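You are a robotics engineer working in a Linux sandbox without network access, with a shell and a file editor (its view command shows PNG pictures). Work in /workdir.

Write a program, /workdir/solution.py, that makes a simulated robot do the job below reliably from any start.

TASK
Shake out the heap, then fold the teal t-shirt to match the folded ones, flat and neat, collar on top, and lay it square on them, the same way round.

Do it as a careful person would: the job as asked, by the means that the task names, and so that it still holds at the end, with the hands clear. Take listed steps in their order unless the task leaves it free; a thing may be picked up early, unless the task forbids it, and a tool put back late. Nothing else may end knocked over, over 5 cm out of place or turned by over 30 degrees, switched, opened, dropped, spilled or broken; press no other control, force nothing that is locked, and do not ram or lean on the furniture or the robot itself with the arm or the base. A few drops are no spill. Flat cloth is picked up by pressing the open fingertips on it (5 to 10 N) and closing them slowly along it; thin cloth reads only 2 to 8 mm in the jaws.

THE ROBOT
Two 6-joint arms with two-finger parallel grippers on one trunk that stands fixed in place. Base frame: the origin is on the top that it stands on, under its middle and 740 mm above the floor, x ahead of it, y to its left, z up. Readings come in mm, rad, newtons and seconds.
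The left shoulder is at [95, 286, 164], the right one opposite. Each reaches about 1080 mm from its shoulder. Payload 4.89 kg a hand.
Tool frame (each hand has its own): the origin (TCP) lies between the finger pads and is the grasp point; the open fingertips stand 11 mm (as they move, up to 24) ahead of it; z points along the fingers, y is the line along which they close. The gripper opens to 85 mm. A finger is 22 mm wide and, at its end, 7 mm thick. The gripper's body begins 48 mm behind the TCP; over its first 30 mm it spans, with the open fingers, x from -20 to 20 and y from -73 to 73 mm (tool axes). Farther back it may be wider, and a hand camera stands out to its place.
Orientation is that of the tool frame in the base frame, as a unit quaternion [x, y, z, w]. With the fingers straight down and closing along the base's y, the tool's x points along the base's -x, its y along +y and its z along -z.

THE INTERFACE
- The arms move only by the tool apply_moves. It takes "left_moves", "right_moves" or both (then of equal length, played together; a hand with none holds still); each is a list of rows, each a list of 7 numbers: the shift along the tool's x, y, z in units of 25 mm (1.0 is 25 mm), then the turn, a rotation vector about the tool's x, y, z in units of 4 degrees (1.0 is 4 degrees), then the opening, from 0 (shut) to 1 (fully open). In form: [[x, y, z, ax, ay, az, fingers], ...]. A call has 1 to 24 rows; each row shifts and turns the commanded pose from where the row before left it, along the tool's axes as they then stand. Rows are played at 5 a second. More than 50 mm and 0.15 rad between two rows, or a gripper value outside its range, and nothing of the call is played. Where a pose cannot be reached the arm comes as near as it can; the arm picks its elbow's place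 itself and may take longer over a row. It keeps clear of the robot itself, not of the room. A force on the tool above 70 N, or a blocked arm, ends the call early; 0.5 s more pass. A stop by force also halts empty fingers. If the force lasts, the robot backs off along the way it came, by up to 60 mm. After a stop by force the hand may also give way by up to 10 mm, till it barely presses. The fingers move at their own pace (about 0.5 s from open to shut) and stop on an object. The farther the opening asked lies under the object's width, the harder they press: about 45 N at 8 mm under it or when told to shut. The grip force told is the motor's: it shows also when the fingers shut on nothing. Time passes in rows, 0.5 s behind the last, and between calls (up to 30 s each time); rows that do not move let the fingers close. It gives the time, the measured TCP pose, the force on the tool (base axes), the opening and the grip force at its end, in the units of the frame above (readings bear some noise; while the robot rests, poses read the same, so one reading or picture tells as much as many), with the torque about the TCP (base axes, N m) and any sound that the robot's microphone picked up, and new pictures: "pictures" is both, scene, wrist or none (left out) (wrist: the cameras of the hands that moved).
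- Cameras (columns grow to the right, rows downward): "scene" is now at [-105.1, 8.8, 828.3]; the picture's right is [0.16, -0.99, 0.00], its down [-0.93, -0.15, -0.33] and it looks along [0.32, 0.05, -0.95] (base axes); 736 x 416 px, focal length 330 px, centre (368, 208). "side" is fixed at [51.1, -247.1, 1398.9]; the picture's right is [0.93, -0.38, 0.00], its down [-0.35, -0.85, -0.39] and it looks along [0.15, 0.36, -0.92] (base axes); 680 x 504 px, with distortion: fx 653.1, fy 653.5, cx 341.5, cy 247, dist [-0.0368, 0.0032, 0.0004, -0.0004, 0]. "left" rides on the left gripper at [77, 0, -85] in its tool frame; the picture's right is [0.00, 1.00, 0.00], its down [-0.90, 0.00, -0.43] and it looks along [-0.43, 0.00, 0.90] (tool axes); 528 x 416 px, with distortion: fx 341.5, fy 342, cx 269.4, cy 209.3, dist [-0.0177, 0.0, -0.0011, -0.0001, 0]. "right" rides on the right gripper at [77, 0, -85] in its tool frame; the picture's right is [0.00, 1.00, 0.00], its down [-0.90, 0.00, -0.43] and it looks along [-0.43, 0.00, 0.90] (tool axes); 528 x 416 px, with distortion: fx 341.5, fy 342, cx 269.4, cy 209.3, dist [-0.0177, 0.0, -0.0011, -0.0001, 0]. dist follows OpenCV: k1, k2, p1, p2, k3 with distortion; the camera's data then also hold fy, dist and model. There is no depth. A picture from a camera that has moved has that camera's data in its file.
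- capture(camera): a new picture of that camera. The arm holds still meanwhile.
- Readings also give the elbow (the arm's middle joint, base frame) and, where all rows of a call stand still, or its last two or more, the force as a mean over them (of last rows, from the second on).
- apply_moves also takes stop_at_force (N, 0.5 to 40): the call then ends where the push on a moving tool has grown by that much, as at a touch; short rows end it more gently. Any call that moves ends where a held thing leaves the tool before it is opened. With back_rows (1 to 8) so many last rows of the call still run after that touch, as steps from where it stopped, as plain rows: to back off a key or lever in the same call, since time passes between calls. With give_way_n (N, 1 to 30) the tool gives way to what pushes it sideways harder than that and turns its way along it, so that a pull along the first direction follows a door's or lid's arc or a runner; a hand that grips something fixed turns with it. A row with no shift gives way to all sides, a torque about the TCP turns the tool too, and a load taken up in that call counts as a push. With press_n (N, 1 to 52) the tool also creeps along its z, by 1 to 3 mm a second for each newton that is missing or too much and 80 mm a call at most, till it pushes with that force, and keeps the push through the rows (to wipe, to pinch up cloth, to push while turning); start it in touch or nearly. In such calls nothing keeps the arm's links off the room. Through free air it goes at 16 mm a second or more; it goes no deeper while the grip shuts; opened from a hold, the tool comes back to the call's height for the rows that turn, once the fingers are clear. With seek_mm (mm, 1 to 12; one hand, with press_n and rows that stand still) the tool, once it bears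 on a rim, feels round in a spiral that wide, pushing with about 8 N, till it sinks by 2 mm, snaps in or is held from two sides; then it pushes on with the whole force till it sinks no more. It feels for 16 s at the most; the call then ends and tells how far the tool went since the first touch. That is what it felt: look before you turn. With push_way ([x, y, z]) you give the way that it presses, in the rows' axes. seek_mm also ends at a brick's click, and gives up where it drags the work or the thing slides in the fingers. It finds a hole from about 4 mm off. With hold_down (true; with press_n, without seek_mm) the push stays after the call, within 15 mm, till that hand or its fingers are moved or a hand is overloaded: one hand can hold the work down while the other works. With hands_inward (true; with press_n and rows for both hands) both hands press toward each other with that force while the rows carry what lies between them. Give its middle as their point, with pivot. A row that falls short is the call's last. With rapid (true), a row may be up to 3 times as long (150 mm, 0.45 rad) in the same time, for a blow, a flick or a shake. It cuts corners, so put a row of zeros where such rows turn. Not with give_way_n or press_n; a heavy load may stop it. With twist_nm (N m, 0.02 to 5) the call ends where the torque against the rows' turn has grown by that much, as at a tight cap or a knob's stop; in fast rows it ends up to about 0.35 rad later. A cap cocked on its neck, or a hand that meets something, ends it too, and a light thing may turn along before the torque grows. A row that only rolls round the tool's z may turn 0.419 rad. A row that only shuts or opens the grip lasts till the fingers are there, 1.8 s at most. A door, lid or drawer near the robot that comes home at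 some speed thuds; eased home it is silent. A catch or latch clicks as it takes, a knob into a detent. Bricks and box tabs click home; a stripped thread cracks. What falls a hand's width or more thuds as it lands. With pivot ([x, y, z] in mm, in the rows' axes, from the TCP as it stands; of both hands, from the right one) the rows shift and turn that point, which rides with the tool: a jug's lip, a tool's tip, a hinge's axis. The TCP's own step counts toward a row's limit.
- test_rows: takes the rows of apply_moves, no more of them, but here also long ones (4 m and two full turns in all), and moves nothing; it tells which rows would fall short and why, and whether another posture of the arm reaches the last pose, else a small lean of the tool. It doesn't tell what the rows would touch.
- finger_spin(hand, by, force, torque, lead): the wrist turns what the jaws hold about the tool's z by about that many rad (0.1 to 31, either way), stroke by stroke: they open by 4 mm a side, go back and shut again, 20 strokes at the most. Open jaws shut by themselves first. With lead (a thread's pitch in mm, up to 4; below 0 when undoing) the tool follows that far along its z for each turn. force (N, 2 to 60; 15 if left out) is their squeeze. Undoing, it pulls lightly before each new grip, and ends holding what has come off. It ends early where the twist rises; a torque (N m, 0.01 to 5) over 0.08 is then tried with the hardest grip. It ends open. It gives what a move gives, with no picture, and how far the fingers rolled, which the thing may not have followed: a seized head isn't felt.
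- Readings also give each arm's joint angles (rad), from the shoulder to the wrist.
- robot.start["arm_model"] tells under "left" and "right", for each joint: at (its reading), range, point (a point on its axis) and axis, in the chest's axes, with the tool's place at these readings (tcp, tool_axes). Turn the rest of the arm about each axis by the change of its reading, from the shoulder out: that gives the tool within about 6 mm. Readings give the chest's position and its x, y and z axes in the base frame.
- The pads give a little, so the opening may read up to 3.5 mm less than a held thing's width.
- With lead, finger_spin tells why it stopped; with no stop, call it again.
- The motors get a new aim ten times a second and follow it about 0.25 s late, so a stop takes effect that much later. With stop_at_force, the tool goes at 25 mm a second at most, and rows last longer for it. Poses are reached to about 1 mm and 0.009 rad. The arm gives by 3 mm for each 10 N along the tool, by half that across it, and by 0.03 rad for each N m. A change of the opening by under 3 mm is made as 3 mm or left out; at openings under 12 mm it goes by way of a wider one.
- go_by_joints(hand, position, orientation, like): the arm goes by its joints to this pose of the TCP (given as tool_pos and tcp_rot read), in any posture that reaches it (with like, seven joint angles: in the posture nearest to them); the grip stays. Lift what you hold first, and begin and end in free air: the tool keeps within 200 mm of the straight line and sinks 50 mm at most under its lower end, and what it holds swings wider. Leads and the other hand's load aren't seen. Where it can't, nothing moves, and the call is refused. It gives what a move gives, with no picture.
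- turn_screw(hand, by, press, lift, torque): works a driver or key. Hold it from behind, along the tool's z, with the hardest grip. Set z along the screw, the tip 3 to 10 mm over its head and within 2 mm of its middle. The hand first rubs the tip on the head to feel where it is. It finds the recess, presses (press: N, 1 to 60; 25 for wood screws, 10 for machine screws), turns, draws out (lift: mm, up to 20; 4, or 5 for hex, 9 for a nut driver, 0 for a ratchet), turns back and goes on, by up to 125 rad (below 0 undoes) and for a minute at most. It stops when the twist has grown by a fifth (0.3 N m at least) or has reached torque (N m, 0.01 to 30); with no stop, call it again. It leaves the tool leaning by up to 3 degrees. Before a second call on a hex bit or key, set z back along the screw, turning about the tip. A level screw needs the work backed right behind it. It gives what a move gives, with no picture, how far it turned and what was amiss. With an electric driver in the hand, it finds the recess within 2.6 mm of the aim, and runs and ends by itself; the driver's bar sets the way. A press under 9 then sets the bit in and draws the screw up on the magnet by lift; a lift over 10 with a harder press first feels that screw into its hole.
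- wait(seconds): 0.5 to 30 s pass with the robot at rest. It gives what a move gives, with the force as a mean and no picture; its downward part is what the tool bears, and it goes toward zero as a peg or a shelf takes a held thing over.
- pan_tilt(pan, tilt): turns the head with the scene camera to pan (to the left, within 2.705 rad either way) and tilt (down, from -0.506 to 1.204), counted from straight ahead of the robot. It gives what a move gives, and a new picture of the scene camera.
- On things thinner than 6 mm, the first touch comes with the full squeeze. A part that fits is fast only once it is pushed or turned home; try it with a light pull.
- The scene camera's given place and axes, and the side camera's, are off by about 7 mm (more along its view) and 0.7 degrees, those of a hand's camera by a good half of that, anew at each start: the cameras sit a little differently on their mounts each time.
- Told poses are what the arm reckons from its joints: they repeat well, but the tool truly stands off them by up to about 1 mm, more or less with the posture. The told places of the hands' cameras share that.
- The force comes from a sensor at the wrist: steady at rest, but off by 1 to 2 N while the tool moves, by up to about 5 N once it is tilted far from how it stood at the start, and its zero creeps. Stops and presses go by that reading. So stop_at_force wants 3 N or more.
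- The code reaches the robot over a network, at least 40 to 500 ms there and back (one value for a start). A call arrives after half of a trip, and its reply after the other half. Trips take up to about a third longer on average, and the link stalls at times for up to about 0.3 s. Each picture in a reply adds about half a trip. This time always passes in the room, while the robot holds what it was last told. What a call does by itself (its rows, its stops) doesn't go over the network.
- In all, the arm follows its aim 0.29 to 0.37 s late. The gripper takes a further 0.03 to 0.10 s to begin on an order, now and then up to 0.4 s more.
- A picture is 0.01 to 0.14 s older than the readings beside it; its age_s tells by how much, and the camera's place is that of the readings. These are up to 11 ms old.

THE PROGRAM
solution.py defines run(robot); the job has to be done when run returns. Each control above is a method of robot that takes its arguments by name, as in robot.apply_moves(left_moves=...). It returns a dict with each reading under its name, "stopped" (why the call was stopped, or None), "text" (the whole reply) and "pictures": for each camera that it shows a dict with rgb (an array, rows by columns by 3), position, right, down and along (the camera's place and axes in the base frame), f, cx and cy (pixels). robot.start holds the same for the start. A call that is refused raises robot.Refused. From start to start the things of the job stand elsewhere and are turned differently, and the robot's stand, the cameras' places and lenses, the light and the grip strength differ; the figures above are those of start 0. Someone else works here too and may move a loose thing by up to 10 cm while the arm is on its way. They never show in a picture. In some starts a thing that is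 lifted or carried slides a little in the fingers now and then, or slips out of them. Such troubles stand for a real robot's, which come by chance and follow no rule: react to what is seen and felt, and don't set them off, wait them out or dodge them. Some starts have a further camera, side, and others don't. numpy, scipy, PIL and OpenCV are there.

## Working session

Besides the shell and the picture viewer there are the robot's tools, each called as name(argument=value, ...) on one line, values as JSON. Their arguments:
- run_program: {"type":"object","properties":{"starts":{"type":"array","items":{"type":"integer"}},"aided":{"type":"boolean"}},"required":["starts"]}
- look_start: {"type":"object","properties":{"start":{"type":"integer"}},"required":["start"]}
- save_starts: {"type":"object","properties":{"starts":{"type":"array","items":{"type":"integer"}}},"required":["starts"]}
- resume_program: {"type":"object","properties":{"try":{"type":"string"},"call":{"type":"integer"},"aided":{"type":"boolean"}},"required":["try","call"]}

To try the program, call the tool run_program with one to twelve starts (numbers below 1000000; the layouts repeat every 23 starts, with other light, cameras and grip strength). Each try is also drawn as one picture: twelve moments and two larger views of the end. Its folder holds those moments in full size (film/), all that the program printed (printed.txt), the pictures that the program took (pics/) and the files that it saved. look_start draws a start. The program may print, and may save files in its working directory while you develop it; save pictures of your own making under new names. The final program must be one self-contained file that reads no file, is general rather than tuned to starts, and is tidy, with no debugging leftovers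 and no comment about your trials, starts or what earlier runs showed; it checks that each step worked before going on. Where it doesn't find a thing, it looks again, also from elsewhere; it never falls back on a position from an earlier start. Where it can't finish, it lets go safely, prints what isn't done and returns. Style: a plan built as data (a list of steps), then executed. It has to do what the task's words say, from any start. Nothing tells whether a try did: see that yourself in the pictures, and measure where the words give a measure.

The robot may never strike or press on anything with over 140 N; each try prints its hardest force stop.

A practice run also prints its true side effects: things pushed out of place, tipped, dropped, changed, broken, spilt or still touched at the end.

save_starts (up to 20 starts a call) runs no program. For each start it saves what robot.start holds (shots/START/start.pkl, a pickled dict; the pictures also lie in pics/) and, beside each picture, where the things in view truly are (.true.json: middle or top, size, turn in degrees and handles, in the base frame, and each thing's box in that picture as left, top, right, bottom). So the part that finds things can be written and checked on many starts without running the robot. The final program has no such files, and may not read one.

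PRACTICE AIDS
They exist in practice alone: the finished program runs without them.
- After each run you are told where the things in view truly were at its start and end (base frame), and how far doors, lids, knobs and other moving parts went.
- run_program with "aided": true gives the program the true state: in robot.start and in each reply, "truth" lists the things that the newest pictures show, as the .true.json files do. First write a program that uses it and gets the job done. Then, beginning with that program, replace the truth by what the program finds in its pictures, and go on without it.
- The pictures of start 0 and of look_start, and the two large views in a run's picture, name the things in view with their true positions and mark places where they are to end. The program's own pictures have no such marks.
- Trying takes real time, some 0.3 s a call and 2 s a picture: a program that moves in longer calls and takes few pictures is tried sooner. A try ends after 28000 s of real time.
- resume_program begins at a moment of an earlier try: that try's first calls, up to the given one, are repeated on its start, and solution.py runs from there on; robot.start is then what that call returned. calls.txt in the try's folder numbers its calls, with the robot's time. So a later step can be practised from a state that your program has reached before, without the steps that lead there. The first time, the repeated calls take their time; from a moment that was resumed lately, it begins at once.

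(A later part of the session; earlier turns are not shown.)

```bash
cd /workdir; ls; ls src dev; wc -l src/*; cat src/a_kin* src/b_move*
```

```text
__pycache__
dev
pics
runs
shots
solution.py
src
start0
dev:
a.png
b.png
base.py
caps.py
data.py
dbg.py
e1.py
e10.py
e2.py
e3.py
e4.py
e5.py
e6.py
e7.py
e8.py
e9.py
kin.py
lib.py
mk.sh
mock.py
mont.py
o0.png
o1.png
old1
old2
old3
old4
oshow.py
planshow.py
r1.py
replay.py
res.py
show.py
t1.py
t10.py
t11.py
t12.py
t13.py
t14.py
t15.py
t2.py
t3.py
t4.py
t5.py
t6.py
t7.py
t8.py
t9.py
tail.py
util.py
v.py
v2.py
v3.py
v4.py
v5.py
v6.py
wshow.py
x_base.py
x_fold.py

src:
a_kin.py
b_move.py
c_hold.py
d_see.py
e_shape.py
g_site.py
h_cloth.py
i_ways.py
j_job.py
  166 src/a_kin.py
  185 src/b_move.py
  172 src/c_hold.py
  199 src/d_see.py
   42 src/e_shape.py
   80 src/g_site.py
   80 src/h_cloth.py
  296 src/i_ways.py
  481 src/j_job.py
 1701 total
import collections
import contextlib
import itertools

import cv2
import numpy as np
from scipy import ndimage, optimize
from scipy.spatial.transform import Rotation

# ---------------------------------------------------------------- geometry

HANDS = ("left", "right")
OTHER = {"left": "right", "right": "left"}
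SIDE = {"left": 1.0, "right": -1.0}
UP = np.array([0.0, 0.0, 1.0])


def unit(v):
    v = np.asarray(v, float)
    return v / np.maximum(np.linalg.norm(v, axis=-1, keepdims=True), 1e-9)


def norm(v):
    return np.linalg.norm(v, axis=-1)


def heading(angle):
    return np.array([np.cos(angle), np.sin(angle)])


def bearing(v):
    return float(np.arctan2(v[1], v[0]))


def perp(v):
    return np.array([-v[1], v[0]])


def wrap(angle):
    return (angle + np.pi) % (2 * np.pi) - np.pi


def at(xy, z):
    return np.array([xy[0], xy[1], z], float)


def spin(vector):
    return Rotation.from_rotvec(vector).as_matrix()


def fingers_down(yaw, lean=0.0, toward=0.0):
    """Tool axes with the camera on the side opposite to yaw, the fingers leaning toward a bearing."""
    upright = spin(UP * yaw) @ np.diag([-1.0, 1.0, -1.0])
    return spin(lean * np.array([np.sin(toward), -np.cos(toward), 0.0])) @ upright


# ---------------------------------------------------------------- the arms' model

UPPER_ARM, FOREARM, WRIST_OFFSET, WRIST_LINK, TOOL_LENGTH = 425.0, 392.0, 134.0, 100.0, 242.0
SHOULDER = {hand: np.array([60.0, 420.0 * SIDE[hand], 164.0]) for hand in HANDS}
JOINT_LOW = np.array([-2.82, -1.52, 0.035, -1.01, -2.82, -2.91])
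JOINT_HIGH = np.array([2.82, 1.81, 2.83, 4.62, 2.82, 2.91])
LINK_RADII = np.array([68, 62, 52, 62, 45, 46, 46, 46, 36, 24, 33], float)
ARMS_APART = 16.0
MAST = (np.array([[0, 0, 0], [40, 0, 165], [0, 0, 170], [-130, -30, 830]], float),
        np.array([[0, 0, 160], [-70, 0, 165], [-120, 0, 780], [-130, 30, 830]], float),
        np.array([42, 36, 24, 65], float))


def arm_plane(hand, yaw):
    zero = np.zeros_like(yaw)
    ahead = np.stack([np.cos(yaw), np.sin(yaw), zero], -1)
    return ahead, SIDE[hand] * np.stack([np.sin(yaw), -np.cos(yaw), zero], -1)


def forward(hand, q):
    """Tool places, tool axes and link capsules for rows of six joint angles."""
    q = np.atleast_2d(q)
    ahead, inward = arm_plane(hand, -SIDE[hand] * q[:, 0])

    def tilted(angle):
        return np.sin(angle)[:, None] * ahead + np.cos(angle)[:, None] * UP

    base = SHOULDER[hand] + 0 * ahead
    elbow = base + UPPER_ARM * tilted(q[:, 1])
    wrist1 = elbow + FOREARM * tilted(q[:, 1] + q[:, 2])
    pitch = q[:, 1] + q[:, 2] - q[:, 3]
    link = tilted(pitch + np.pi / 2)
    wrist2 = wrist1 + WRIST_OFFSET * inward
    wrist3 = wrist2 + WRIST_LINK * link
    z = -np.sin(q[:, 4:5]) * tilted(pitch) + np.cos(q[:, 4:5]) * inward
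    roll = -SIDE[hand] * q[:, 5:6]
    x = -np.cos(roll) * link - np.sin(roll) * np.cross(z, link)
    y = np.cross(z, x)
    tcp = wrist3 + TOOL_LENGTH * z
    ends = [(base * [1, 1, 0], base + 30 * UP), (base, base + 150 * inward),
            (base + 138 * inward, elbow + 138 * inward), (elbow + 153 * inward, elbow + 7 * inward),
            (elbow + 7 * inward, wrist1 + 7 * inward), (wrist1 - 10 * inward, wrist2),
            (wrist2 - 15 * link, wrist3), (wrist3 - 15 * z, tcp - 115 * z),
            (tcp - 45 * y - 58 * z, tcp + 45 * y - 58 * z), (tcp + 30 * x - 120 * z, tcp + 78 * x - 90 * z),
            (tcp - 50 * z, tcp + 8 * z)]
    links = (np.stack([a for a, _ in ends], 1), np.stack([b for _, b in ends], 1), LINK_RADII)
    return tcp, np.stack([x, y, z], -1), links


def inverse(hand, places, axes):
    """Joint angles (elbow up, wrist unflipped) for tool poses; NaN where out of reach."""
    places, axes = np.reshape(places, (-1, 3)), np.reshape(axes, (-1, 3, 3))
    side, z = SIDE[hand], axes[:, :, 2]
    w = places - TOOL_LENGTH * z - SHOULDER[hand]
    with np.errstate(invalid="ignore"):
        yaw = np.arctan2(w[:, 1], w[:, 0]) + side * np.arcsin(WRIST_OFFSET / norm(w[:, :2]))
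        ahead, inward = arm_plane(hand, yaw)
        swing = np.arccos(np.clip((z * inward).sum(1), -1, 1))
        pitch = np.arctan2(-(z * ahead).sum(1), -z[:, 2])
        link = np.cos(pitch)[:, None] * ahead - np.sin(pitch)[:, None] * UP
        out = (w * ahead).sum(1) - WRIST_LINK * np.cos(pitch)
        high = w[:, 2] + WRIST_LINK * np.sin(pitch)
        elbow = np.arccos((out ** 2 + high ** 2 - UPPER_ARM ** 2 - FOREARM ** 2) / (2 * UPPER_ARM * FOREARM))
        lift = np.arctan2(out, high) - np.arctan2(FOREARM * np.sin(elbow), UPPER_ARM + FOREARM * np.cos(elbow))
        x = axes[:, :, 0]
        roll = np.arctan2(-(x * np.cross(z, link)).sum(1), -(x * link).sum(1))
    return np.stack([-side * yaw, lift, elbow, lift + elbow - pitch, swing, -side * roll], 1)


def part(links, index):
    return links[0][..., index, :], links[1][..., index, :], links[2][index]


def gap(first, second):
    """Least distance between two sets of capsules, for each row of poses."""
    p, d1 = first[0][..., :, None, :], (first[1] - first[0])[..., :, None, :]
    q, d2 = second[0][..., None, :, :], (second[1] - second[0])[..., None, :, :]
    r = p - q

    def dot(u, v):
        return np.einsum("...i,...i->...", u, v)

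    a, e, b, c, f = dot(d1, d1) + 1e-6, dot(d2, d2) + 1e-6, dot(d1, d2), dot(d1, r), dot(d2, r)
    s = np.clip((b * f - c * e) / np.maximum(a * e - b * b, 1e-6), 0, 1)
    t = np.clip((b * s + f) / e, 0, 1)
    s = np.clip((b * t - c) / a, 0, 1)
    apart = norm(r + s[..., None] * d1 - t[..., None] * d2) - first[2][:, None] - second[2][None, :]
    return apart.min((-1, -2))


def own_room(hand, q):
    """Room (mm) that an arm has to the mast, itself, the table and its joints' ends; below 0 it has none."""
    q = np.atleast_2d(q)
    valid = np.isfinite(q).all(1)
    q = np.where(valid[:, None], q, 0.0)
    links = forward(hand, q)[2]
    lowest = np.minimum(links[0][:, 3:10, 2], links[1][:, 3:10, 2]) - LINK_RADII[3:10]
    joints = np.minimum(q - JOINT_LOW, JOINT_HIGH - q).min(1)
    wrist_out = ((links[1][:, 6] - SHOULDER[hand]) * arm_plane(hand, -SIDE[hand] * q[:, 0])[0]).sum(1)
    room = np.min([gap(part(links, slice(2, 11)), MAST) - 6,
                   gap(part(links, slice(5, 11)), part(links, slice(0, 3))) - 14,
                   gap(part(links, slice(8, 11)), part(links, slice(4, 5))),
                   lowest[:, :4].min(1) - 50, lowest[:, 4:].min(1) + 30, wrist_out - 60,
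                   400 * (joints - 0.04), 300 * (q[:, 2] - 0.25), 200 * (np.sin(q[:, 4]) - 0.25)], 0)
    return np.where(valid, room, -1e3)


def room_between(left_q, right_q):
    left, right = (forward(hand, np.nan_to_num(q))[2] for hand, q in zip(HANDS, (left_q, right_q)))
    return gap(left, right) - ARMS_APART


# ---------------------------------------------------------------- moving

ROW_MM, ROW_RAD, ROWS_A_CALL = 48.0, 0.145, 24
LEAST_ROOM = 8.0


class Trouble(Exception):
    """A step did not work out; the plan goes on from what is seen then."""


def blend(start, end, shares):
    """Poses on the straight way between two poses."""
    turn = Rotation.from_matrix(start[1].T @ end[1]).as_rotvec()
    shares = np.asarray(shares, float)[:, None]
    return start[0] + shares * (end[0] - start[0]), start[1] @ spin(shares * turn)


def steps_of(track):
    places, axes = track
    turns = Rotation.from_matrix(np.swapaxes(axes[:-1], 1, 2) @ axes[1:]).as_rotvec()
    return np.einsum("nji,nj->ni", axes[:-1], np.diff(places, axis=0)), turns


def through(poses, samples=12):
    """A finely sampled track through poses, straight from each to the next."""
    shares = np.arange(1, samples + 1) / samples
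    legs = [blend(a, b, shares) for a, b in zip(poses, poses[1:])]
    return (np.concatenate([[poses[0][0]]] + [leg[0] for leg in legs]),
            np.concatenate([[poses[0][1]]] + [leg[1] for leg in legs]))


def paced(tracks, row_mm, row_rad):
    """The tracks cut into rows that take each hand no faster than asked."""
    effort = 1e-6
    for track in tracks.values():
        shifts, turns = steps_of(track)
        effort = np.maximum(effort, np.maximum(norm(shifts) / row_mm, norm(turns) / row_rad))
    time = np.concatenate([[0], np.cumsum(effort)])
    marks = np.interp(np.linspace(0, time[-1], int(np.ceil(time[-1])) + 1), time, np.arange(len(time)))
    index = np.minimum(marks.astype(int), len(time) - 2)
    share = (marks - index)[:, None]
    result = {}
    for hand, (places, axes) in tracks.items():
        turns = steps_of((places, axes))[1][index]
        result[hand] = (places[index] + share * (places[index + 1] - places[index]), axes[index] @ spin(share * turns))
    return result


class Arms:
    """Both arms: readings, checked moves and pictures."""

    def __init__(self, robot):
        self.robot, self.now = robot, robot.start
        self.opening = {hand: 0.0 if self.width(hand) < 20 else min(1.0, self.width(hand) / 85) for hand in HANDS}
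        self.dice = np.random.default_rng(0)
        self.keep_off = None

    def place(self, hand):
        return np.array(self.now[hand + "_tool_pos"], float)

    def axes(self, hand):
        return Rotation.from_quat(self.now[hand + "_tcp_rot"]).as_matrix()

    def pose(self, hand):
        return self.place(hand), self.axes(hand)

    def joints(self, hand):
        return np.delete(np.array(self.now[hand + "_joint angles"], float), 2)

    def width(self, hand):
        return self.now[hand + "_width"]

    def force(self, hand):
        return np.array(self.now[hand + "_ft_force"], float)

    def call(self, control, **arguments):
        try:
            self.now = {**self.now, **getattr(self.robot, control)(**arguments)}
        except self.robot.Refused as refusal:
            raise Trouble(f"{control} was refused: {refusal}")
        return self.now

    def picture(self, camera):
        return self.call("capture", camera=camera)["pictures"][camera]

    def room(self, joint_tracks):
        """Least room along joint tracks; an arm without one stands still."""
        q = {hand: np.atleast_2d(joint_tracks.get(hand, self.joints(hand))) for hand in HANDS}
        room = room_between(q["left"], q["right"])
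        for hand, track in joint_tracks.items():
            room = np.minimum(room, own_room(hand, track))
            if len(q[hand]) > 1 and not np.abs(np.diff(q[hand], axis=0)).max() < 2.0:
                return -1e3
        if len(room) > 2 and room[0] > -100:
            room = room + max(0.0, 2 * LEAST_ROOM - room[0]) * np.linspace(1, 0, len(room))
        return float(room.min())

    def track_room(self, tracks):
        return self.room({hand: inverse(hand, *track) for hand, track in tracks.items()})

    def play(self, tracks, opening=None, speed=240.0, rest=0, **options):
        """Plays tracks that begin at the hands' present poses, at a speed in mm a second."""
        pace = speed / 5
        self.opening.update(opening or {})
        if pace > ROW_MM:
            options["rapid"] = True
        for _ in range(7):
            tracks, rows = paced(tracks, pace, ROW_RAD * max(1.0, pace / ROW_MM)), {}
            for hand, track in tracks.items():
                shifts, turns = steps_of(track)
                steps = np.vstack([np.hstack([shifts / 25, np.degrees(turns) / 4]), np.zeros((rest, 6))])[:ROWS_A_CALL]
                rows[hand] = np.hstack([steps, np.full((len(steps), 1), self.opening[hand])])
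            stopped = self.send(rows, **options)
            if stopped and "stop_at_force" not in options:
                raise Trouble(stopped)
            misses = np.max([norm(places - self.place(hand)) + 50 * norm(axes - self.axes(hand)).max(1)
                             for hand, (places, axes) in tracks.items()], 0)
            if stopped or misses[-1] < (6 if len(misses) > ROWS_A_CALL + 1 else 15):
                return
            reached = int(np.argmin(misses))
            if reached == 0 or misses[reached] > 45:
                break
            onward = min(reached + (1 if reached == ROWS_A_CALL else 2), len(misses) - 1)
            tracks = self.lines({hand: list(zip(*track))[onward:] for hand, track in tracks.items()})
        raise Trouble("an arm fell short")

    def send(self, rows, **options):
        self.call("apply_moves", **{hand + "_moves": np.asarray(rows[hand], float).tolist() for hand in rows}, **options)
        self.opening.update({hand: float(rows[hand][-1][6]) for hand in rows})
        return self.now["stopped"]

    def lines(self, ways):
        return {hand: through([self.pose(hand)] + list(poses)) for hand, poses in ways.items()}

    def go(self, ways, **options):
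        """Takes each hand straight through its list of poses."""
        tracks = self.lines(ways)
        if self.track_room(tracks) < -8:
            raise Trouble("no room for the arms on this way")
        self.play(tracks, **options)

    def shift(self, offsets, **options):
        self.go({hand: [(self.place(hand) + offset, self.axes(hand))] for hand, offset in offsets.items()}, **options)

    def grip(self, openings, rows=1, **options):
        return self.send({hand: [[0] * 6 + [opening]] * rows for hand, opening in openings.items()}, **options)

    def free_way(self, goals, floor, keep_off=None):
        """Joint tracks to the goal poses, with the tools above a floor and clear of the capsules keep_off."""
        ends = {hand: (self.joints(hand), inverse(hand, *goal)[0]) for hand, goal in goals.items()}
        if not all(np.isfinite(end).all() for _, end in ends.values()):
            raise Trouble("a pose is out of reach")
        share = np.linspace(0, 1, 25)[:, None]
        best = (-1e9, None)
        for attempt in range(160):
            tracks, room = {}, 1e3
            for hand, (start, end) in ends.items():
                reach = min(attempt, 60) / 60 * np.array([0.7, 0.5, 0.6, 0.6, 0.5, 0.0])
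                timing = share ** np.exp(self.dice.normal() * min(attempt, 20) / 40)
                tracks[hand] = start + timing * (end - start) + np.sin(np.pi * share) * self.dice.normal(size=6) * reach
                places, _, links = forward(hand, tracks[hand])
                limit = np.minimum(floor, np.minimum(places[0, 2] + norm(places[:, :2] - places[0, :2]),
                                                     places[-1, 2] + norm(places[:, :2] - places[-1, :2])))
                room = min(room, (places[:, 2] - limit).min() + 32)
                if keep_off is not None:
                    off = gap(part(links, slice(3, 11)), keep_off)
                    room = min(room, off.min() + max(0.0, 25 - min(off[0], off[-1])))
            if room > best[0]:
                room = min(room, self.room(tracks))
            if room > best[0]:
                best = (room, tracks)
            if best[0] > 20 - attempt / 5 and best[0] > 0:
                return best[1]
        raise Trouble("no free way for the arms")

    def travel(self, goals, floor=120.0, keep_off=None, speed=500.0, **options):
        """Takes the hands to poses by a free way in joint space."""
        tracks = {}
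        for hand, q in self.free_way(goals, floor, keep_off or self.keep_off).items():
            places, axes, _ = forward(hand, q)
            places[0], axes[0] = self.pose(hand)
            tracks[hand] = (places, axes)
        self.play(tracks, speed=speed, **options)
```

```bash
cd /workdir; cat src/c_hold* src/d_see*
```

```text
# ---------------------------------------------------------------- ways of the fingertips
# A way is a list of stations. A station's lean is a level vector that points where the fingers point;
# its length is their angle from the plumb line. Its load is the capsules of hanging cloth that the arm
# should not brush. None in a way stands for the hand as it is.

Station = collections.namedtuple("Station", "tip yaw lean pinch load", defaults=((0.0, 0.0), False, None))
Choices = collections.namedtuple("Choices", "places axes starts ends offsets costs joints")

TIP_AHEAD, HOVER = 22.0, 40.0
ASIDE = {hand: (at((230, 770 * SIDE[hand]), 330), fingers_down(0.9 * SIDE[hand])) for hand in HANDS}
REST = {hand: (at((500, 470 * SIDE[hand]), 300), fingers_down(0.0)) for hand in HANDS}
DONE = {hand: (at((510, 190 * SIDE[hand]), 320), fingers_down(0.0)) for hand in HANDS}
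PARKED = {hand: inverse(hand, *ASIDE[hand])[0] for hand in HANDS}
LEANS = [[0.0, 0.0]] + [size * heading(k * np.pi / 4) for size in (0.18, 0.36, 0.58, 0.8) for k in range(8)]
FREEDOM = np.array([[*lean, twist] for twist in (0.0, 0.55, -0.55) for lean in LEANS])
FINGER_CORNERS = np.array([[x, side * y, z] for x in (-11, 11) for side in (-1, 1) for y, z in ((24, TIP_AHEAD), (64, -40))])
PINCH_LEANS = np.array([0.0, 0.15, -0.15, 0.3, -0.3, 0.45, -0.45, 0.6, -0.6, 0.72, -0.72])


def leaning(yaws, leans):
    """Tool axes for yaws and leans."""
    return spin(np.c_[leans[:, 1], -leans[:, 0], 0 * yaws]) @ spin(np.outer(yaws, UP)) @ fingers_down(0.0)


def yaw_of(axes):
    swing = np.cross(axes[:, 2], -UP)
    upright = spin(unit(swing) * np.arctan2(norm(swing), -axes[2, 2])) @ axes
    return bearing(-upright[:, 0])


def shortfall(room):
    return np.maximum(0, 28 - room) / 25 + 100 * (room < LEAST_ROOM)


def standing(hand, q):
    """The one choice of a hand that stays as it is."""
    places, axes, links = forward(hand, q)
    return Choices(places, axes, links[0], links[1], np.zeros((1, 3)), np.zeros(1), np.atleast_2d(q))


def choices(hand, station, keep_off, rival):
    """The poses near a station, best first.

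    A pinch may lean only along the fingers' width, so that both touch. rival is the other hand's place."""
    tip, yaw, lean, pinch, load = station
    offsets = np.outer(PINCH_LEANS, [*heading(yaw), 0]) if pinch else FREEDOM
    axes = leaning(yaw + offsets[:, 2], lean + offsets[:, :2])
    places = tip - TIP_AHEAD * axes[:, :, 2]
    lifts = np.maximum(0, 2 - places[:, 2] - (axes[:, 2] @ FINGER_CORNERS.T).min(1))
    places[:, 2] += lifts
    q = inverse(hand, places, axes)
    links, room = forward(hand, np.nan_to_num(q))[2], own_room(hand, q)
    if pinch:
        room = np.minimum(room, own_room(hand, inverse(hand, places + HOVER * UP, axes)))
    if keep_off is not None:
        room = np.minimum(room, gap(part(links, slice(3, 10)), keep_off) + 15)
    costs = (1.0 if tip[2] < 90 else 0.4) * norm(offsets) + lifts / 30 + shortfall(room) + 100 * (norm(lean + offsets[:, :2]) > 1.02)
    if load is not None:
        costs += np.clip(32 - gap(part(links, slice(0, 5)), load), 0, 90) / 18 + abs(offsets[:, :2] @ heading(yaw)) + abs(offsets[:, 2])
    crowding = np.maximum(0, 260 - norm(links[1][:, 5:8, :2] - rival[:2]).min(1)) / 120
    order = np.argsort(costs + crowding)
    order = order[costs[order] < 100]
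    return Choices(*(field[order] for field in (places, axes, links[0], links[1], offsets, costs, np.nan_to_num(q))))


def way_choices(hand, way, turn, other_way, keep_off, idle):
    """The choices at each station of a way with its yaws turned, or None where one has none."""
    found, waiting = [], forward(OTHER[hand], idle[OTHER[hand]])[0][0]
    for station, other in zip(way, other_way):
        found.append(choices(hand, station._replace(yaw=station.yaw + turn), keep_off, other.tip if other else waiting)
                     if station else standing(hand, idle[hand]))
        if not len(found[-1].costs):
            return None
    return found


def best_poses(found, idle, kept):
    """The cheapest run through the first choices of one or both hands, as its cost and each hand's poses."""
    count = len(next(iter(found.values())))
    runs = [[Choices(*(field[:kept] for field in options)) for options in found.get(hand, [standing(hand, idle[hand])] * count)]
            for hand in HANDS]
    total, sources = 0.0, []
    for k, (left, right) in enumerate(zip(*runs)):
        if k:
            left_step, right_step = (0.5 * norm(run[k].offsets[:, None] - run[k - 1].offsets)
                                     + 100 * (norm(run[k].joints[:, None] - run[k - 1].joints) > 3) for run in runs)
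            left_sums = left_step[:, :, None] + total
            right_sums = left_sums.min(1)[:, None] + right_step
            sources.append((left_sums.argmin(1), right_sums.argmin(2)))
            total = right_sums.min(2)
        apart = gap(part((left.starts[:, None], left.ends[:, None], LINK_RADII), slice(2, 11)),
                    part((right.starts, right.ends, LINK_RADII), slice(2, 11)))
        total = total + left.costs[:, None] + right.costs + shortfall(apart - ARMS_APART) * (len(left.costs) * len(right.costs) > 1)
        if total.min() >= 100:
            return 100.0, None
    picks = [np.unravel_index(np.argmin(total), total.shape)]
    for left_source, right_source in reversed(sources):
        picks.insert(0, (left_source[picks[0][0], right_source[picks[0]]], right_source[picks[0]]))
    return float(total.min()), {hand: [(options.places[pick[k]], options.axes[pick[k]]) for options, pick in zip(runs[k], picks)]
                                for k, hand in enumerate(HANDS) if hand in found}


def passable(poses, idle):
    """Whether the arms have room all along the straight legs between their poses."""
    q = {hand: inverse(hand, *through(stops, 5))[1:] for hand, stops in poses.items()}
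    return (all(own_room(hand, track).min() > 2 and np.abs(np.diff(track, axis=0)).max() < 2 for hand, track in q.items())
            and room_between(*(q.get(hand, idle[hand]) for hand in HANDS)).min() > 2)


def plan_ways(ways, turns=None, hands=None, keep_off=None, idle=PARKED):
    """Shares out one or two ways among the hands; returns the cost and each hand's poses (None where nothing fits).

    turns lists for each way the changes of its yaw that would do as well; idle holds the arms' joints as they stand."""
    trials = []
    for order in [hands] if hands else itertools.permutations(HANDS, len(ways)):
        options = []
        for k, (hand, way) in enumerate(zip(order, ways)):
            other_way = ways[1 - k] if len(ways) == 2 else [None] * len(way)
            options.append([])
            for turn, flip in itertools.product(turns[k] if turns else (0.0,), (0.0, np.pi) if way[0] and way[0].pinch else (0.0,)):
                found = way_choices(hand, way, turn + flip, other_way, keep_off, idle)
                if found:
                    options[-1].append((0.4 * abs(wrap(2 * turn)), sum(station.costs.min() for station in found), found))
            if not options[-1]:
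                break
        for pair in itertools.product(*options):
            trials.append((sum(extra + least for extra, least, _ in pair), sum(extra for extra, _, _ in pair),
                           {hand: found for hand, (_, _, found) in zip(order, pair)}))
    trials.sort(key=lambda trial: trial[0])
    best = (100.0, None)
    for kept, count in ((16, 20), (44, 6)):
        for least, extra, found in trials[:count]:
            if least < best[0] - 0.2:
                cost, poses = best_poses(found, idle, kept)
                if cost + extra < best[0] and passable(poses, idle):
                    best = (cost + extra, poses)
        if best[1]:
            break
    return best


def legs(poses, first=None, last=None):
    return {hand: stops[first:last] for hand, stops in poses.items()}


class Hands(Arms):
    """Moves told by where the fingertips go."""

    def tip(self, hand):
        return self.place(hand) + TIP_AHEAD * self.axes(hand)[:, 2]

    def yaw(self, hand):
        return yaw_of(self.axes(hand))

    def postures(self):
        return {hand: self.joints(hand) for hand in HANDS}

    def unwind(self):
        """Takes an arm that has slipped into another posture back into the one that all ways are planned for."""
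        for hand in HANDS:
            for place, axes in (REST[hand], ASIDE[hand]):
                if not norm(inverse(hand, *self.pose(hand))[0] - self.joints(hand)) < 0.3:
                    with contextlib.suppress(Trouble):
                        self.call("go_by_joints", hand=hand, position=place.tolist(), orientation=Rotation.from_matrix(axes).as_quat().tolist(),
                                  like=np.insert(inverse(hand, place, axes)[0], 2, 0.0).tolist())

    def onward(self, hands, ways, turns=(0.0,)):
        """Poses that take the hands from where they are along their ways, or None."""
        _, poses = plan_ways([[None, *way] for way in ways], [turns] * len(ways), hands, self.keep_off, self.postures())
        return poses and legs(poses, 1)


# ---------------------------------------------------------------- seeing

CELL = 2.0
GRID_X, GRID_Y = np.arange(-300.0, 1000.0, CELL), np.arange(-800.0, 800.0, CELL)
GRID = np.stack(np.meshgrid(GRID_X, GRID_Y, indexing="ij"), -1)
CORNER = GRID[0, 0]


def project(camera, points):
    """Pixels of points in the base frame; far outside the picture for what the camera cannot see."""
    offset = np.asarray(points, float) - camera["position"]
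    depth = offset @ np.asarray(camera["along"])
    x, y = (offset @ np.asarray(camera[axis]) / np.maximum(depth, 1.0) for axis in ("right", "down"))
    k1, k2, p1, p2, k3 = camera.get("dist", [0.0] * 5)
    r2 = x * x + y * y
    radial = 1 + r2 * (k1 + r2 * (k2 + r2 * k3))
    pixels = np.stack([camera["f"] * (x * radial + 2 * p1 * x * y + p2 * (r2 + 2 * x * x)) + camera["cx"],
                       camera.get("fy", camera["f"]) * (y * radial + p1 * (r2 + 2 * y * y) + 2 * p2 * x * y)
                       + camera["cy"]], -1)
    return np.where(((depth < 1) | (r2 > 4))[..., None], -1e4, pixels)


def colours(rgb):
    """Masks of teal cloth, purple print and wood, by ratios that brightness does not change."""
    smooth = cv2.GaussianBlur(rgb.astype(np.float32), (0, 0), 0.8) + 6
    green, blue = np.log(smooth[..., 1] / smooth[..., 0]), np.log(smooth[..., 2] / smooth[..., 1])
    return ((green > 0.14) & (green - 1.3 * blue > 0.27), (blue > 0.28) & (green < -0.05),
            (green < -0.1) & (blue < -0.2) & (blue < green + 0.12))


def disc(radius):
    return cv2.getStructuringElement(cv2.MORPH_ELLIPSE, (2 * int(round(radius / CELL)) + 1,) * 2)


def grown(mask, radius):
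    change = cv2.dilate if radius > 0 else cv2.erode
    return change(mask.astype(np.uint8), disc(abs(radius))) > 0


def area(mask):
    return float(mask.sum()) * CELL ** 2


def blobs(mask):
    """The connected parts of a mask, largest first."""
    count, labels, stats, _ = cv2.connectedComponentsWithStats(mask.astype(np.uint8), connectivity=4)
    return [labels == 1 + k for k in np.argsort(-stats[1:, cv2.CC_STAT_AREA])[:6]]


def sample(grid, points):
    cells = (np.asarray(points, float)[..., :2] - CORNER) / CELL
    return ndimage.map_coordinates(np.asarray(grid, np.float32), np.moveaxis(np.atleast_2d(cells), -1, 0), order=1,
                                   mode="nearest").reshape(cells.shape[:-1])


def filled(polygon):
    cells = np.round((np.asarray(polygon) - CORNER)[:, ::-1] / CELL * 8).astype(np.int32)
    return cv2.fillPoly(np.zeros(GRID.shape[:2], np.uint8), [cells], 1, shift=3) > 0


def depth_in(mask):
    """Signed distance to a mask's edge, positive inside."""
    inside, outside = (cv2.distanceTransform(m.astype(np.uint8), cv2.DIST_L2, 5) for m in (mask, ~mask))
    return CELL * np.where(mask, inside - 0.5, 0.5 - outside)


def resampled(line, step):
    run = np.concatenate([[0], np.cumsum(norm(np.diff(line, axis=0)))])
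    marks = np.linspace(0, run[-1], max(2, int(round(run[-1] / step)) + 1))
    return np.stack([np.interp(marks, run, line[:, k]) for k in range(2)], 1)


def outline(mask, step=CELL):
    """The outer edge of a mask, counter-clockwise seen from above, in even steps."""
    found = max(cv2.findContours(mask.astype(np.uint8), cv2.RETR_EXTERNAL, cv2.CHAIN_APPROX_NONE)[0], key=len)
    line = ndimage.gaussian_filter1d(found[:, 0, ::-1] * CELL + CORNER, 1.2, axis=0, mode="wrap")
    if (line[:, 0] * np.roll(line[:, 1], -1) - line[:, 1] * np.roll(line[:, 0], -1)).sum() < 0:
        line = line[::-1]
    return resampled(np.vstack([line, line[:1]]), step)[:-1]


def robot_cover(arms, name, camera):
    """The pixels of a picture that the robot itself may hide."""
    cover = np.zeros(camera["rgb"].shape[:2], np.uint8)
    bodies = [part(MAST, slice(0, 3))]
    for hand in HANDS:
        links = part(forward(hand, arms.joints(hand))[2], slice(0, 7 if hand == name else 10))
        bodies.append((links[0][0], links[1][0], links[2]))
        for side in (-1, 1):
            inner = arms.width(hand) / 2 - 1
            finger = [(x * half, side * y, z) for x in (-1, 1) for half, z, reach in ((12, 25 - inner / 3.2, 12), (16, -55, 34))
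                      for y in (inner, inner + reach)]
            pixels = project(camera, arms.place(hand) + np.array(finger) @ arms.axes(hand).T)
            if (pixels > -1e4).all():
                cv2.fillConvexPoly(cover, cv2.convexHull(pixels.astype(np.int32)), 1)
    for starts, ends, radii in bodies:
        for start, end, radius in zip(starts, ends, radii):
            balls = np.linspace(start, end, int(norm(end - start) / 12) + 2)
            depths = (balls - camera["position"]) @ np.asarray(camera["along"])
            for pixel, depth, far in zip(project(camera, balls), depths, norm(balls - camera["position"])):
                if pixel[0] > -1e4 and far > 2.2 * radius + 60:
                    cv2.circle(cover, tuple(int(v) for v in pixel), int(camera["f"] * (radius + 2) * far / depth ** 2), 1, -1)
    return cover


class View:
    """A picture laid onto a level plane."""

    def __init__(self, camera, cover, height):
        self.camera, self.cover, self.height = camera, cover, height
        self.eye = np.asarray(camera["position"], float)
        pixels = project(camera, np.dstack([GRID, np.full(GRID.shape[:2], height)])).astype(np.float32)
        self.rgb = cv2.remap(camera["rgb"], pixels, None, cv2.INTER_LINEAR)
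        self.seen = cv2.remap(1 - cover, pixels, None, cv2.INTER_NEAREST) > 0
        self.teal, self.purple, self.wood = (mask & self.seen for mask in colours(self.rgb))

    def level(self, height):
        return View(self.camera, self.cover, height)

    def hide(self, points):
        """Takes what lies behind the body with these corner points as not seen."""
        cast = self.eye + (points - self.eye) * ((self.eye[2] - self.height) / (self.eye[2] - points[:, 2]))[:, None]
        self.seen = self.seen & ~filled(cv2.convexHull(cast[:, :2].astype(np.float32))[:, 0])
        self.teal, self.purple, self.wood = (mask & self.seen for mask in (self.teal, self.purple, self.wood))
        return self

    def add(self, other):
        """Fills in from another view what this one does not show."""
        for name in ("teal", "purple", "wood", "seen"):
            setattr(self, name, np.where(self.seen, getattr(self, name), getattr(other, name)))


class Eyes(Hands):
    """Looks at places on the table with the cameras."""

    def __init__(self, robot):
        super().__init__(robot)
        self.mounts = {}
        for hand in HANDS:
            camera, (place, axes) = robot.start["pictures"][hand], self.pose(hand)
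            self.mounts[hand] = {**camera, "position": axes.T @ (camera["position"] - place),
                                 **{axis: axes.T @ camera[axis] for axis in ("right", "down", "along")}}

    def view(self, name, height=4.0):
        camera = self.picture(name)
        return View(camera, robot_cover(self, name, camera), height)

    def head_view(self, target, height=4.0):
        toward = np.asarray(target, float) - self.robot.start["pictures"]["scene"]["position"]
        tilt = min(1.2, np.arctan2(-toward[2], norm(toward[:2])))
        camera = self.call("pan_tilt", pan=0.5 * bearing(toward), tilt=float(tilt))["pictures"]["scene"]
        return View(camera, robot_cover(self, "scene", camera), height)

    def lookouts(self, hand, points, other_q, keep_off):
        """Poses from which a hand's camera sees the points past the arms, and their costs."""
        mount, count = self.mounts[hand], 2500
        middle = (points.min(0) + points.max(0)) / 2
        eyes = middle + self.dice.uniform([-130, -130, 300], [130, 130, 680], (count, 3))
        along = unit(middle + self.dice.uniform(-150, 150, (count, 3)) * [1, 1, 0] - eyes)
        right = unit(np.cross(along, np.c_[heading(self.dice.uniform(-np.pi, np.pi, count)).T, np.zeros(count)]))
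        axes = np.stack([right, np.cross(along, right), along], -1) @ np.array([mount[k] for k in ("right", "down", "along")])
        axes = Rotation.from_matrix(axes).as_matrix()
        places = eyes - axes @ mount["position"]
        u, v = np.moveaxis(project(mount, (points - places[:, None]) @ axes), -1, 0)
        rows, columns = mount["rgb"].shape[:2]
        tip_u, tip_v = project(mount, [13, 38, 14])
        hidden = (v > tip_v - 6) & (abs(u - mount["cx"]) > tip_u - mount["cx"] - 6)
        cost = 20 * (hidden | (u < 6) | (v < 6) | (u > columns - 6) | (v > rows - 6)).mean(1)
        cost += (eyes[:, 2] - middle[2]) / 500 + 3 * norm((eyes - middle)[:, :2]) / (eyes[:, 2] - middle[2])
        best = np.argsort(cost)[:400]
        places, axes, eyes, cost = places[best], axes[best], eyes[best], cost[best]
        q = inverse(hand, places, axes)
        links, others = forward(hand, np.nan_to_num(q))[2], forward(OTHER[hand], other_q)[2]
        room = np.minimum(own_room(hand, q), gap(links, others) - ARMS_APART)
        if keep_off is not None:
            room = np.minimum(room, gap(part(links, slice(3, 11)), keep_off))
        cost += shortfall(room) + 0.08 * np.nan_to_num(norm(q - self.joints(hand)))
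        for point in points:
            ray = (eyes[:, None], point[None, None], np.zeros(1))
            cost += 20 / len(points) * (np.min([gap(ray, part(links, slice(0, 7))), gap(ray, others), gap(ray, MAST)], 0) < 0)
        return places, axes, cost

    def look(self, points, height=4.0, hands=HANDS, keep_off=None):
        """A view of points on the table from above, by one of the given hands; these end open."""
        points, options = np.c_[points, np.full(len(points), height)], []
        for hand in hands:
            resting = {OTHER[hand]: REST[OTHER[hand]]} if OTHER[hand] in hands else {}
            other_q = inverse(OTHER[hand], *REST[OTHER[hand]]) if resting else self.joints(OTHER[hand])
            places, axes, cost = self.lookouts(hand, points, other_q, keep_off or self.keep_off)
            options += [(cost[k], hand, {hand: (places[k], axes[k]), **resting}) for k in np.argsort(cost)[:4]]
        for _, hand, goals in sorted(options, key=lambda option: option[0]):
            try:
                self.travel(goals, keep_off=keep_off, opening=dict.fromkeys(hands, 1.0), rest=1)
                return self.view(hand, height)
            except Trouble:
                continue
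        raise Trouble("no place to look from")
```

```bash
cd /workdir; cat src/e_shape* src/g_site*
```

```text
# ---------------------------------------------------------------- the shirt's shape

# Half of the flat shirt's edge as (along, across) in mm, from the back of the neck to the hem.
HALF_EDGE = np.array([[218, 0], [222, 30], [234, 52], [214, 100], [194, 147], [174, 190], [122, 262],
                      [42, 213], [48, 173], [-100, 172], [-240, 171], [-240, 0]], float)
EDGE = np.vstack([HALF_EDGE, HALF_EDGE[-2:0:-1] * [1, -1]])


class Frame:
    """A place and a direction on the table; its points are (along, across)."""

    def __init__(self, origin, angle):
        self.origin, self.angle = np.asarray(origin, float)[:2], float(angle)
        self.axes = np.array([heading(angle), perp(heading(angle))])

    def __call__(self, points):
        return self.origin + np.asarray(points, float) @ self.axes

    def local(self, points):
        return (np.asarray(points, float)[..., :2] - self.origin) @ self.axes.T


def fit_edge(depth, model, frame, scale=8.0):
    """The frame near the given one that puts the model's points on a mask's edge, and their misses."""
    def misses(guess):
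        return sample(depth, Frame(guess[:2], guess[2] / 200)(model))

    best = optimize.least_squares(misses, [*frame.origin, 200 * frame.angle], loss="cauchy", f_scale=scale,
                                  diff_step=None, x_scale=10.0, max_nfev=40)
    return Frame(best.x[:2], best.x[2] / 200), best.fun


def fit_box(line, frame):
    """The rectangle that an outline follows, as its frame and half sizes, and how far each point lies outside it."""
    def misses(guess):
        return (abs(Frame(guess[:2], guess[2] / 200).local(line)) - guess[3:]).max(1)

    low, high = np.percentile(frame.local(line), [8, 92], axis=0)
    best = optimize.least_squares(misses, [*frame((low + high) / 2), 200 * frame.angle, *(high - low) / 2], loss="soft_l1", f_scale=4.0)
    return Frame(best.x[:2], best.x[2] / 200), best.x[3:], best.fun


# ---------------------------------------------------------------- the table and the pile

PILE_HALF, PILE_TOP = np.array([122.0, 107.0]), 50.0
BOARD_HALF = np.array([150.0, 128.0])
PRINT_AT, COLLAR_AT = 35.0, -105.0
CORNERS = np.array([[1, 1], [-1, 1], [-1, -1], [1, -1]], float)


def rim(half, step=40.0):
    return resampled(CORNERS[[0, 1, 2, 3, 0]] * half, step)[:-1]


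def solid(view):
    """Cloth with its print, without specks."""
    return grown(grown(ndimage.binary_fill_holes(grown(view.teal | view.purple, 4)), -8), 4)


def find_table(view):
    """Signed distance to the edge of the wooden top that the robot stands on."""
    near = view.wood & (norm(GRID) < 330)
    if area(near) < 2e4:
        raise Trouble("the table is not seen")
    ratios = np.diff(np.log(cv2.GaussianBlur(view.rgb.astype(np.float32), (0, 0), 1.5) + 6), axis=-1)
    like = grown(grown(view.seen & (norm(ratios - np.median(ratios[near], axis=0)) < 0.13), -5), 5)
    top = max(blobs(like | grown(solid(view), 20)), key=lambda blob: area(blob & near))
    return depth_in(filled(cv2.boxPoints(cv2.minAreaRect(GRID[top & like].astype(np.float32)))))


def find_pile(view):
    """The frame of the pile, its first axis from the collar to the fold, or None."""
    cloth, best = solid(view), (0.7, None)
    inside = np.vstack([rim(PILE_HALF - 18), rim(PILE_HALF / 2)])
    inner, outer = cloth + 0.6 * ~view.seen, (view.seen & ~cloth) + 0.6 * ~view.seen
    for mark in blobs(grown(grown(view.purple, 5), -5)):
        for angle in np.radians(np.arange(0, 360, 4)) if area(mark) > 1500 else ():
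            frame = Frame(GRID[mark].mean(0) - PRINT_AT * heading(angle), angle)
            score = sample(inner, frame(inside)).mean() * sample(outer, frame(rim(PILE_HALF + 24))).mean()
            if score > best[0]:
                best = (score, frame)
    return best[1]


def hull(mask):
    return filled(cv2.convexHull(GRID[mask].astype(np.float32))[:, 0])


def measure_pile(view):
    """The pile's frame from a close view, or None."""
    rough = find_pile(view)
    if rough is None:
        return None
    cloth = blobs(solid(view) & filled(rough(CORNERS * (PILE_HALF + 20))))[0]
    frame, misses = fit_edge(depth_in(hull(cloth)), rim(PILE_HALF - 3, 8.0), rough)
    return frame if np.median(np.abs(misses)) < 8 else None


POSTS = np.array([[0, 0], [40, 0], SHOULDER["left"][:2], SHOULDER["right"][:2]])
POST_RADII = np.array([42.0, 30.0, 70.0, 70.0])


class Site:
    """The table with what stands on it, as distances from each of its points."""

    def __init__(self, table, pile):
        self.table, self.pile = table, pile
        self.posts = (norm(GRID[:, :, None] - POSTS) - POST_RADII).min(-1)
        self.board = -depth_in(filled(pile(CORNERS * BOARD_HALF)))
        self.free = np.min([table, self.posts, self.board], 0)
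        self.pile_box = np.array([at(corner, z) for corner in pile(CORNERS * (PILE_HALF + 9)) for z in (8, PILE_TOP)])
        rods = [[at(pile([end, across]), 15) for across in (-70, 0, 70)] for end in (-85, 85)]
        self.pile_rods = (np.array(rods[0]), np.array(rods[1]), np.full(3, 42.0))

    def pinch_turns(self, point, yaw, turns=(0.0,)):
        """Those turns of a pinch with which both fingers come down on the free table."""
        return [turn for turn in turns if sample(self.free, point + np.outer([-25, 25], perp(heading(yaw + turn)))).min() > 8]

    def plan(self, ways, turns=None, hands=None, idle=PARKED):
        return plan_ways(ways, turns, hands, self.pile_rods, idle)
```

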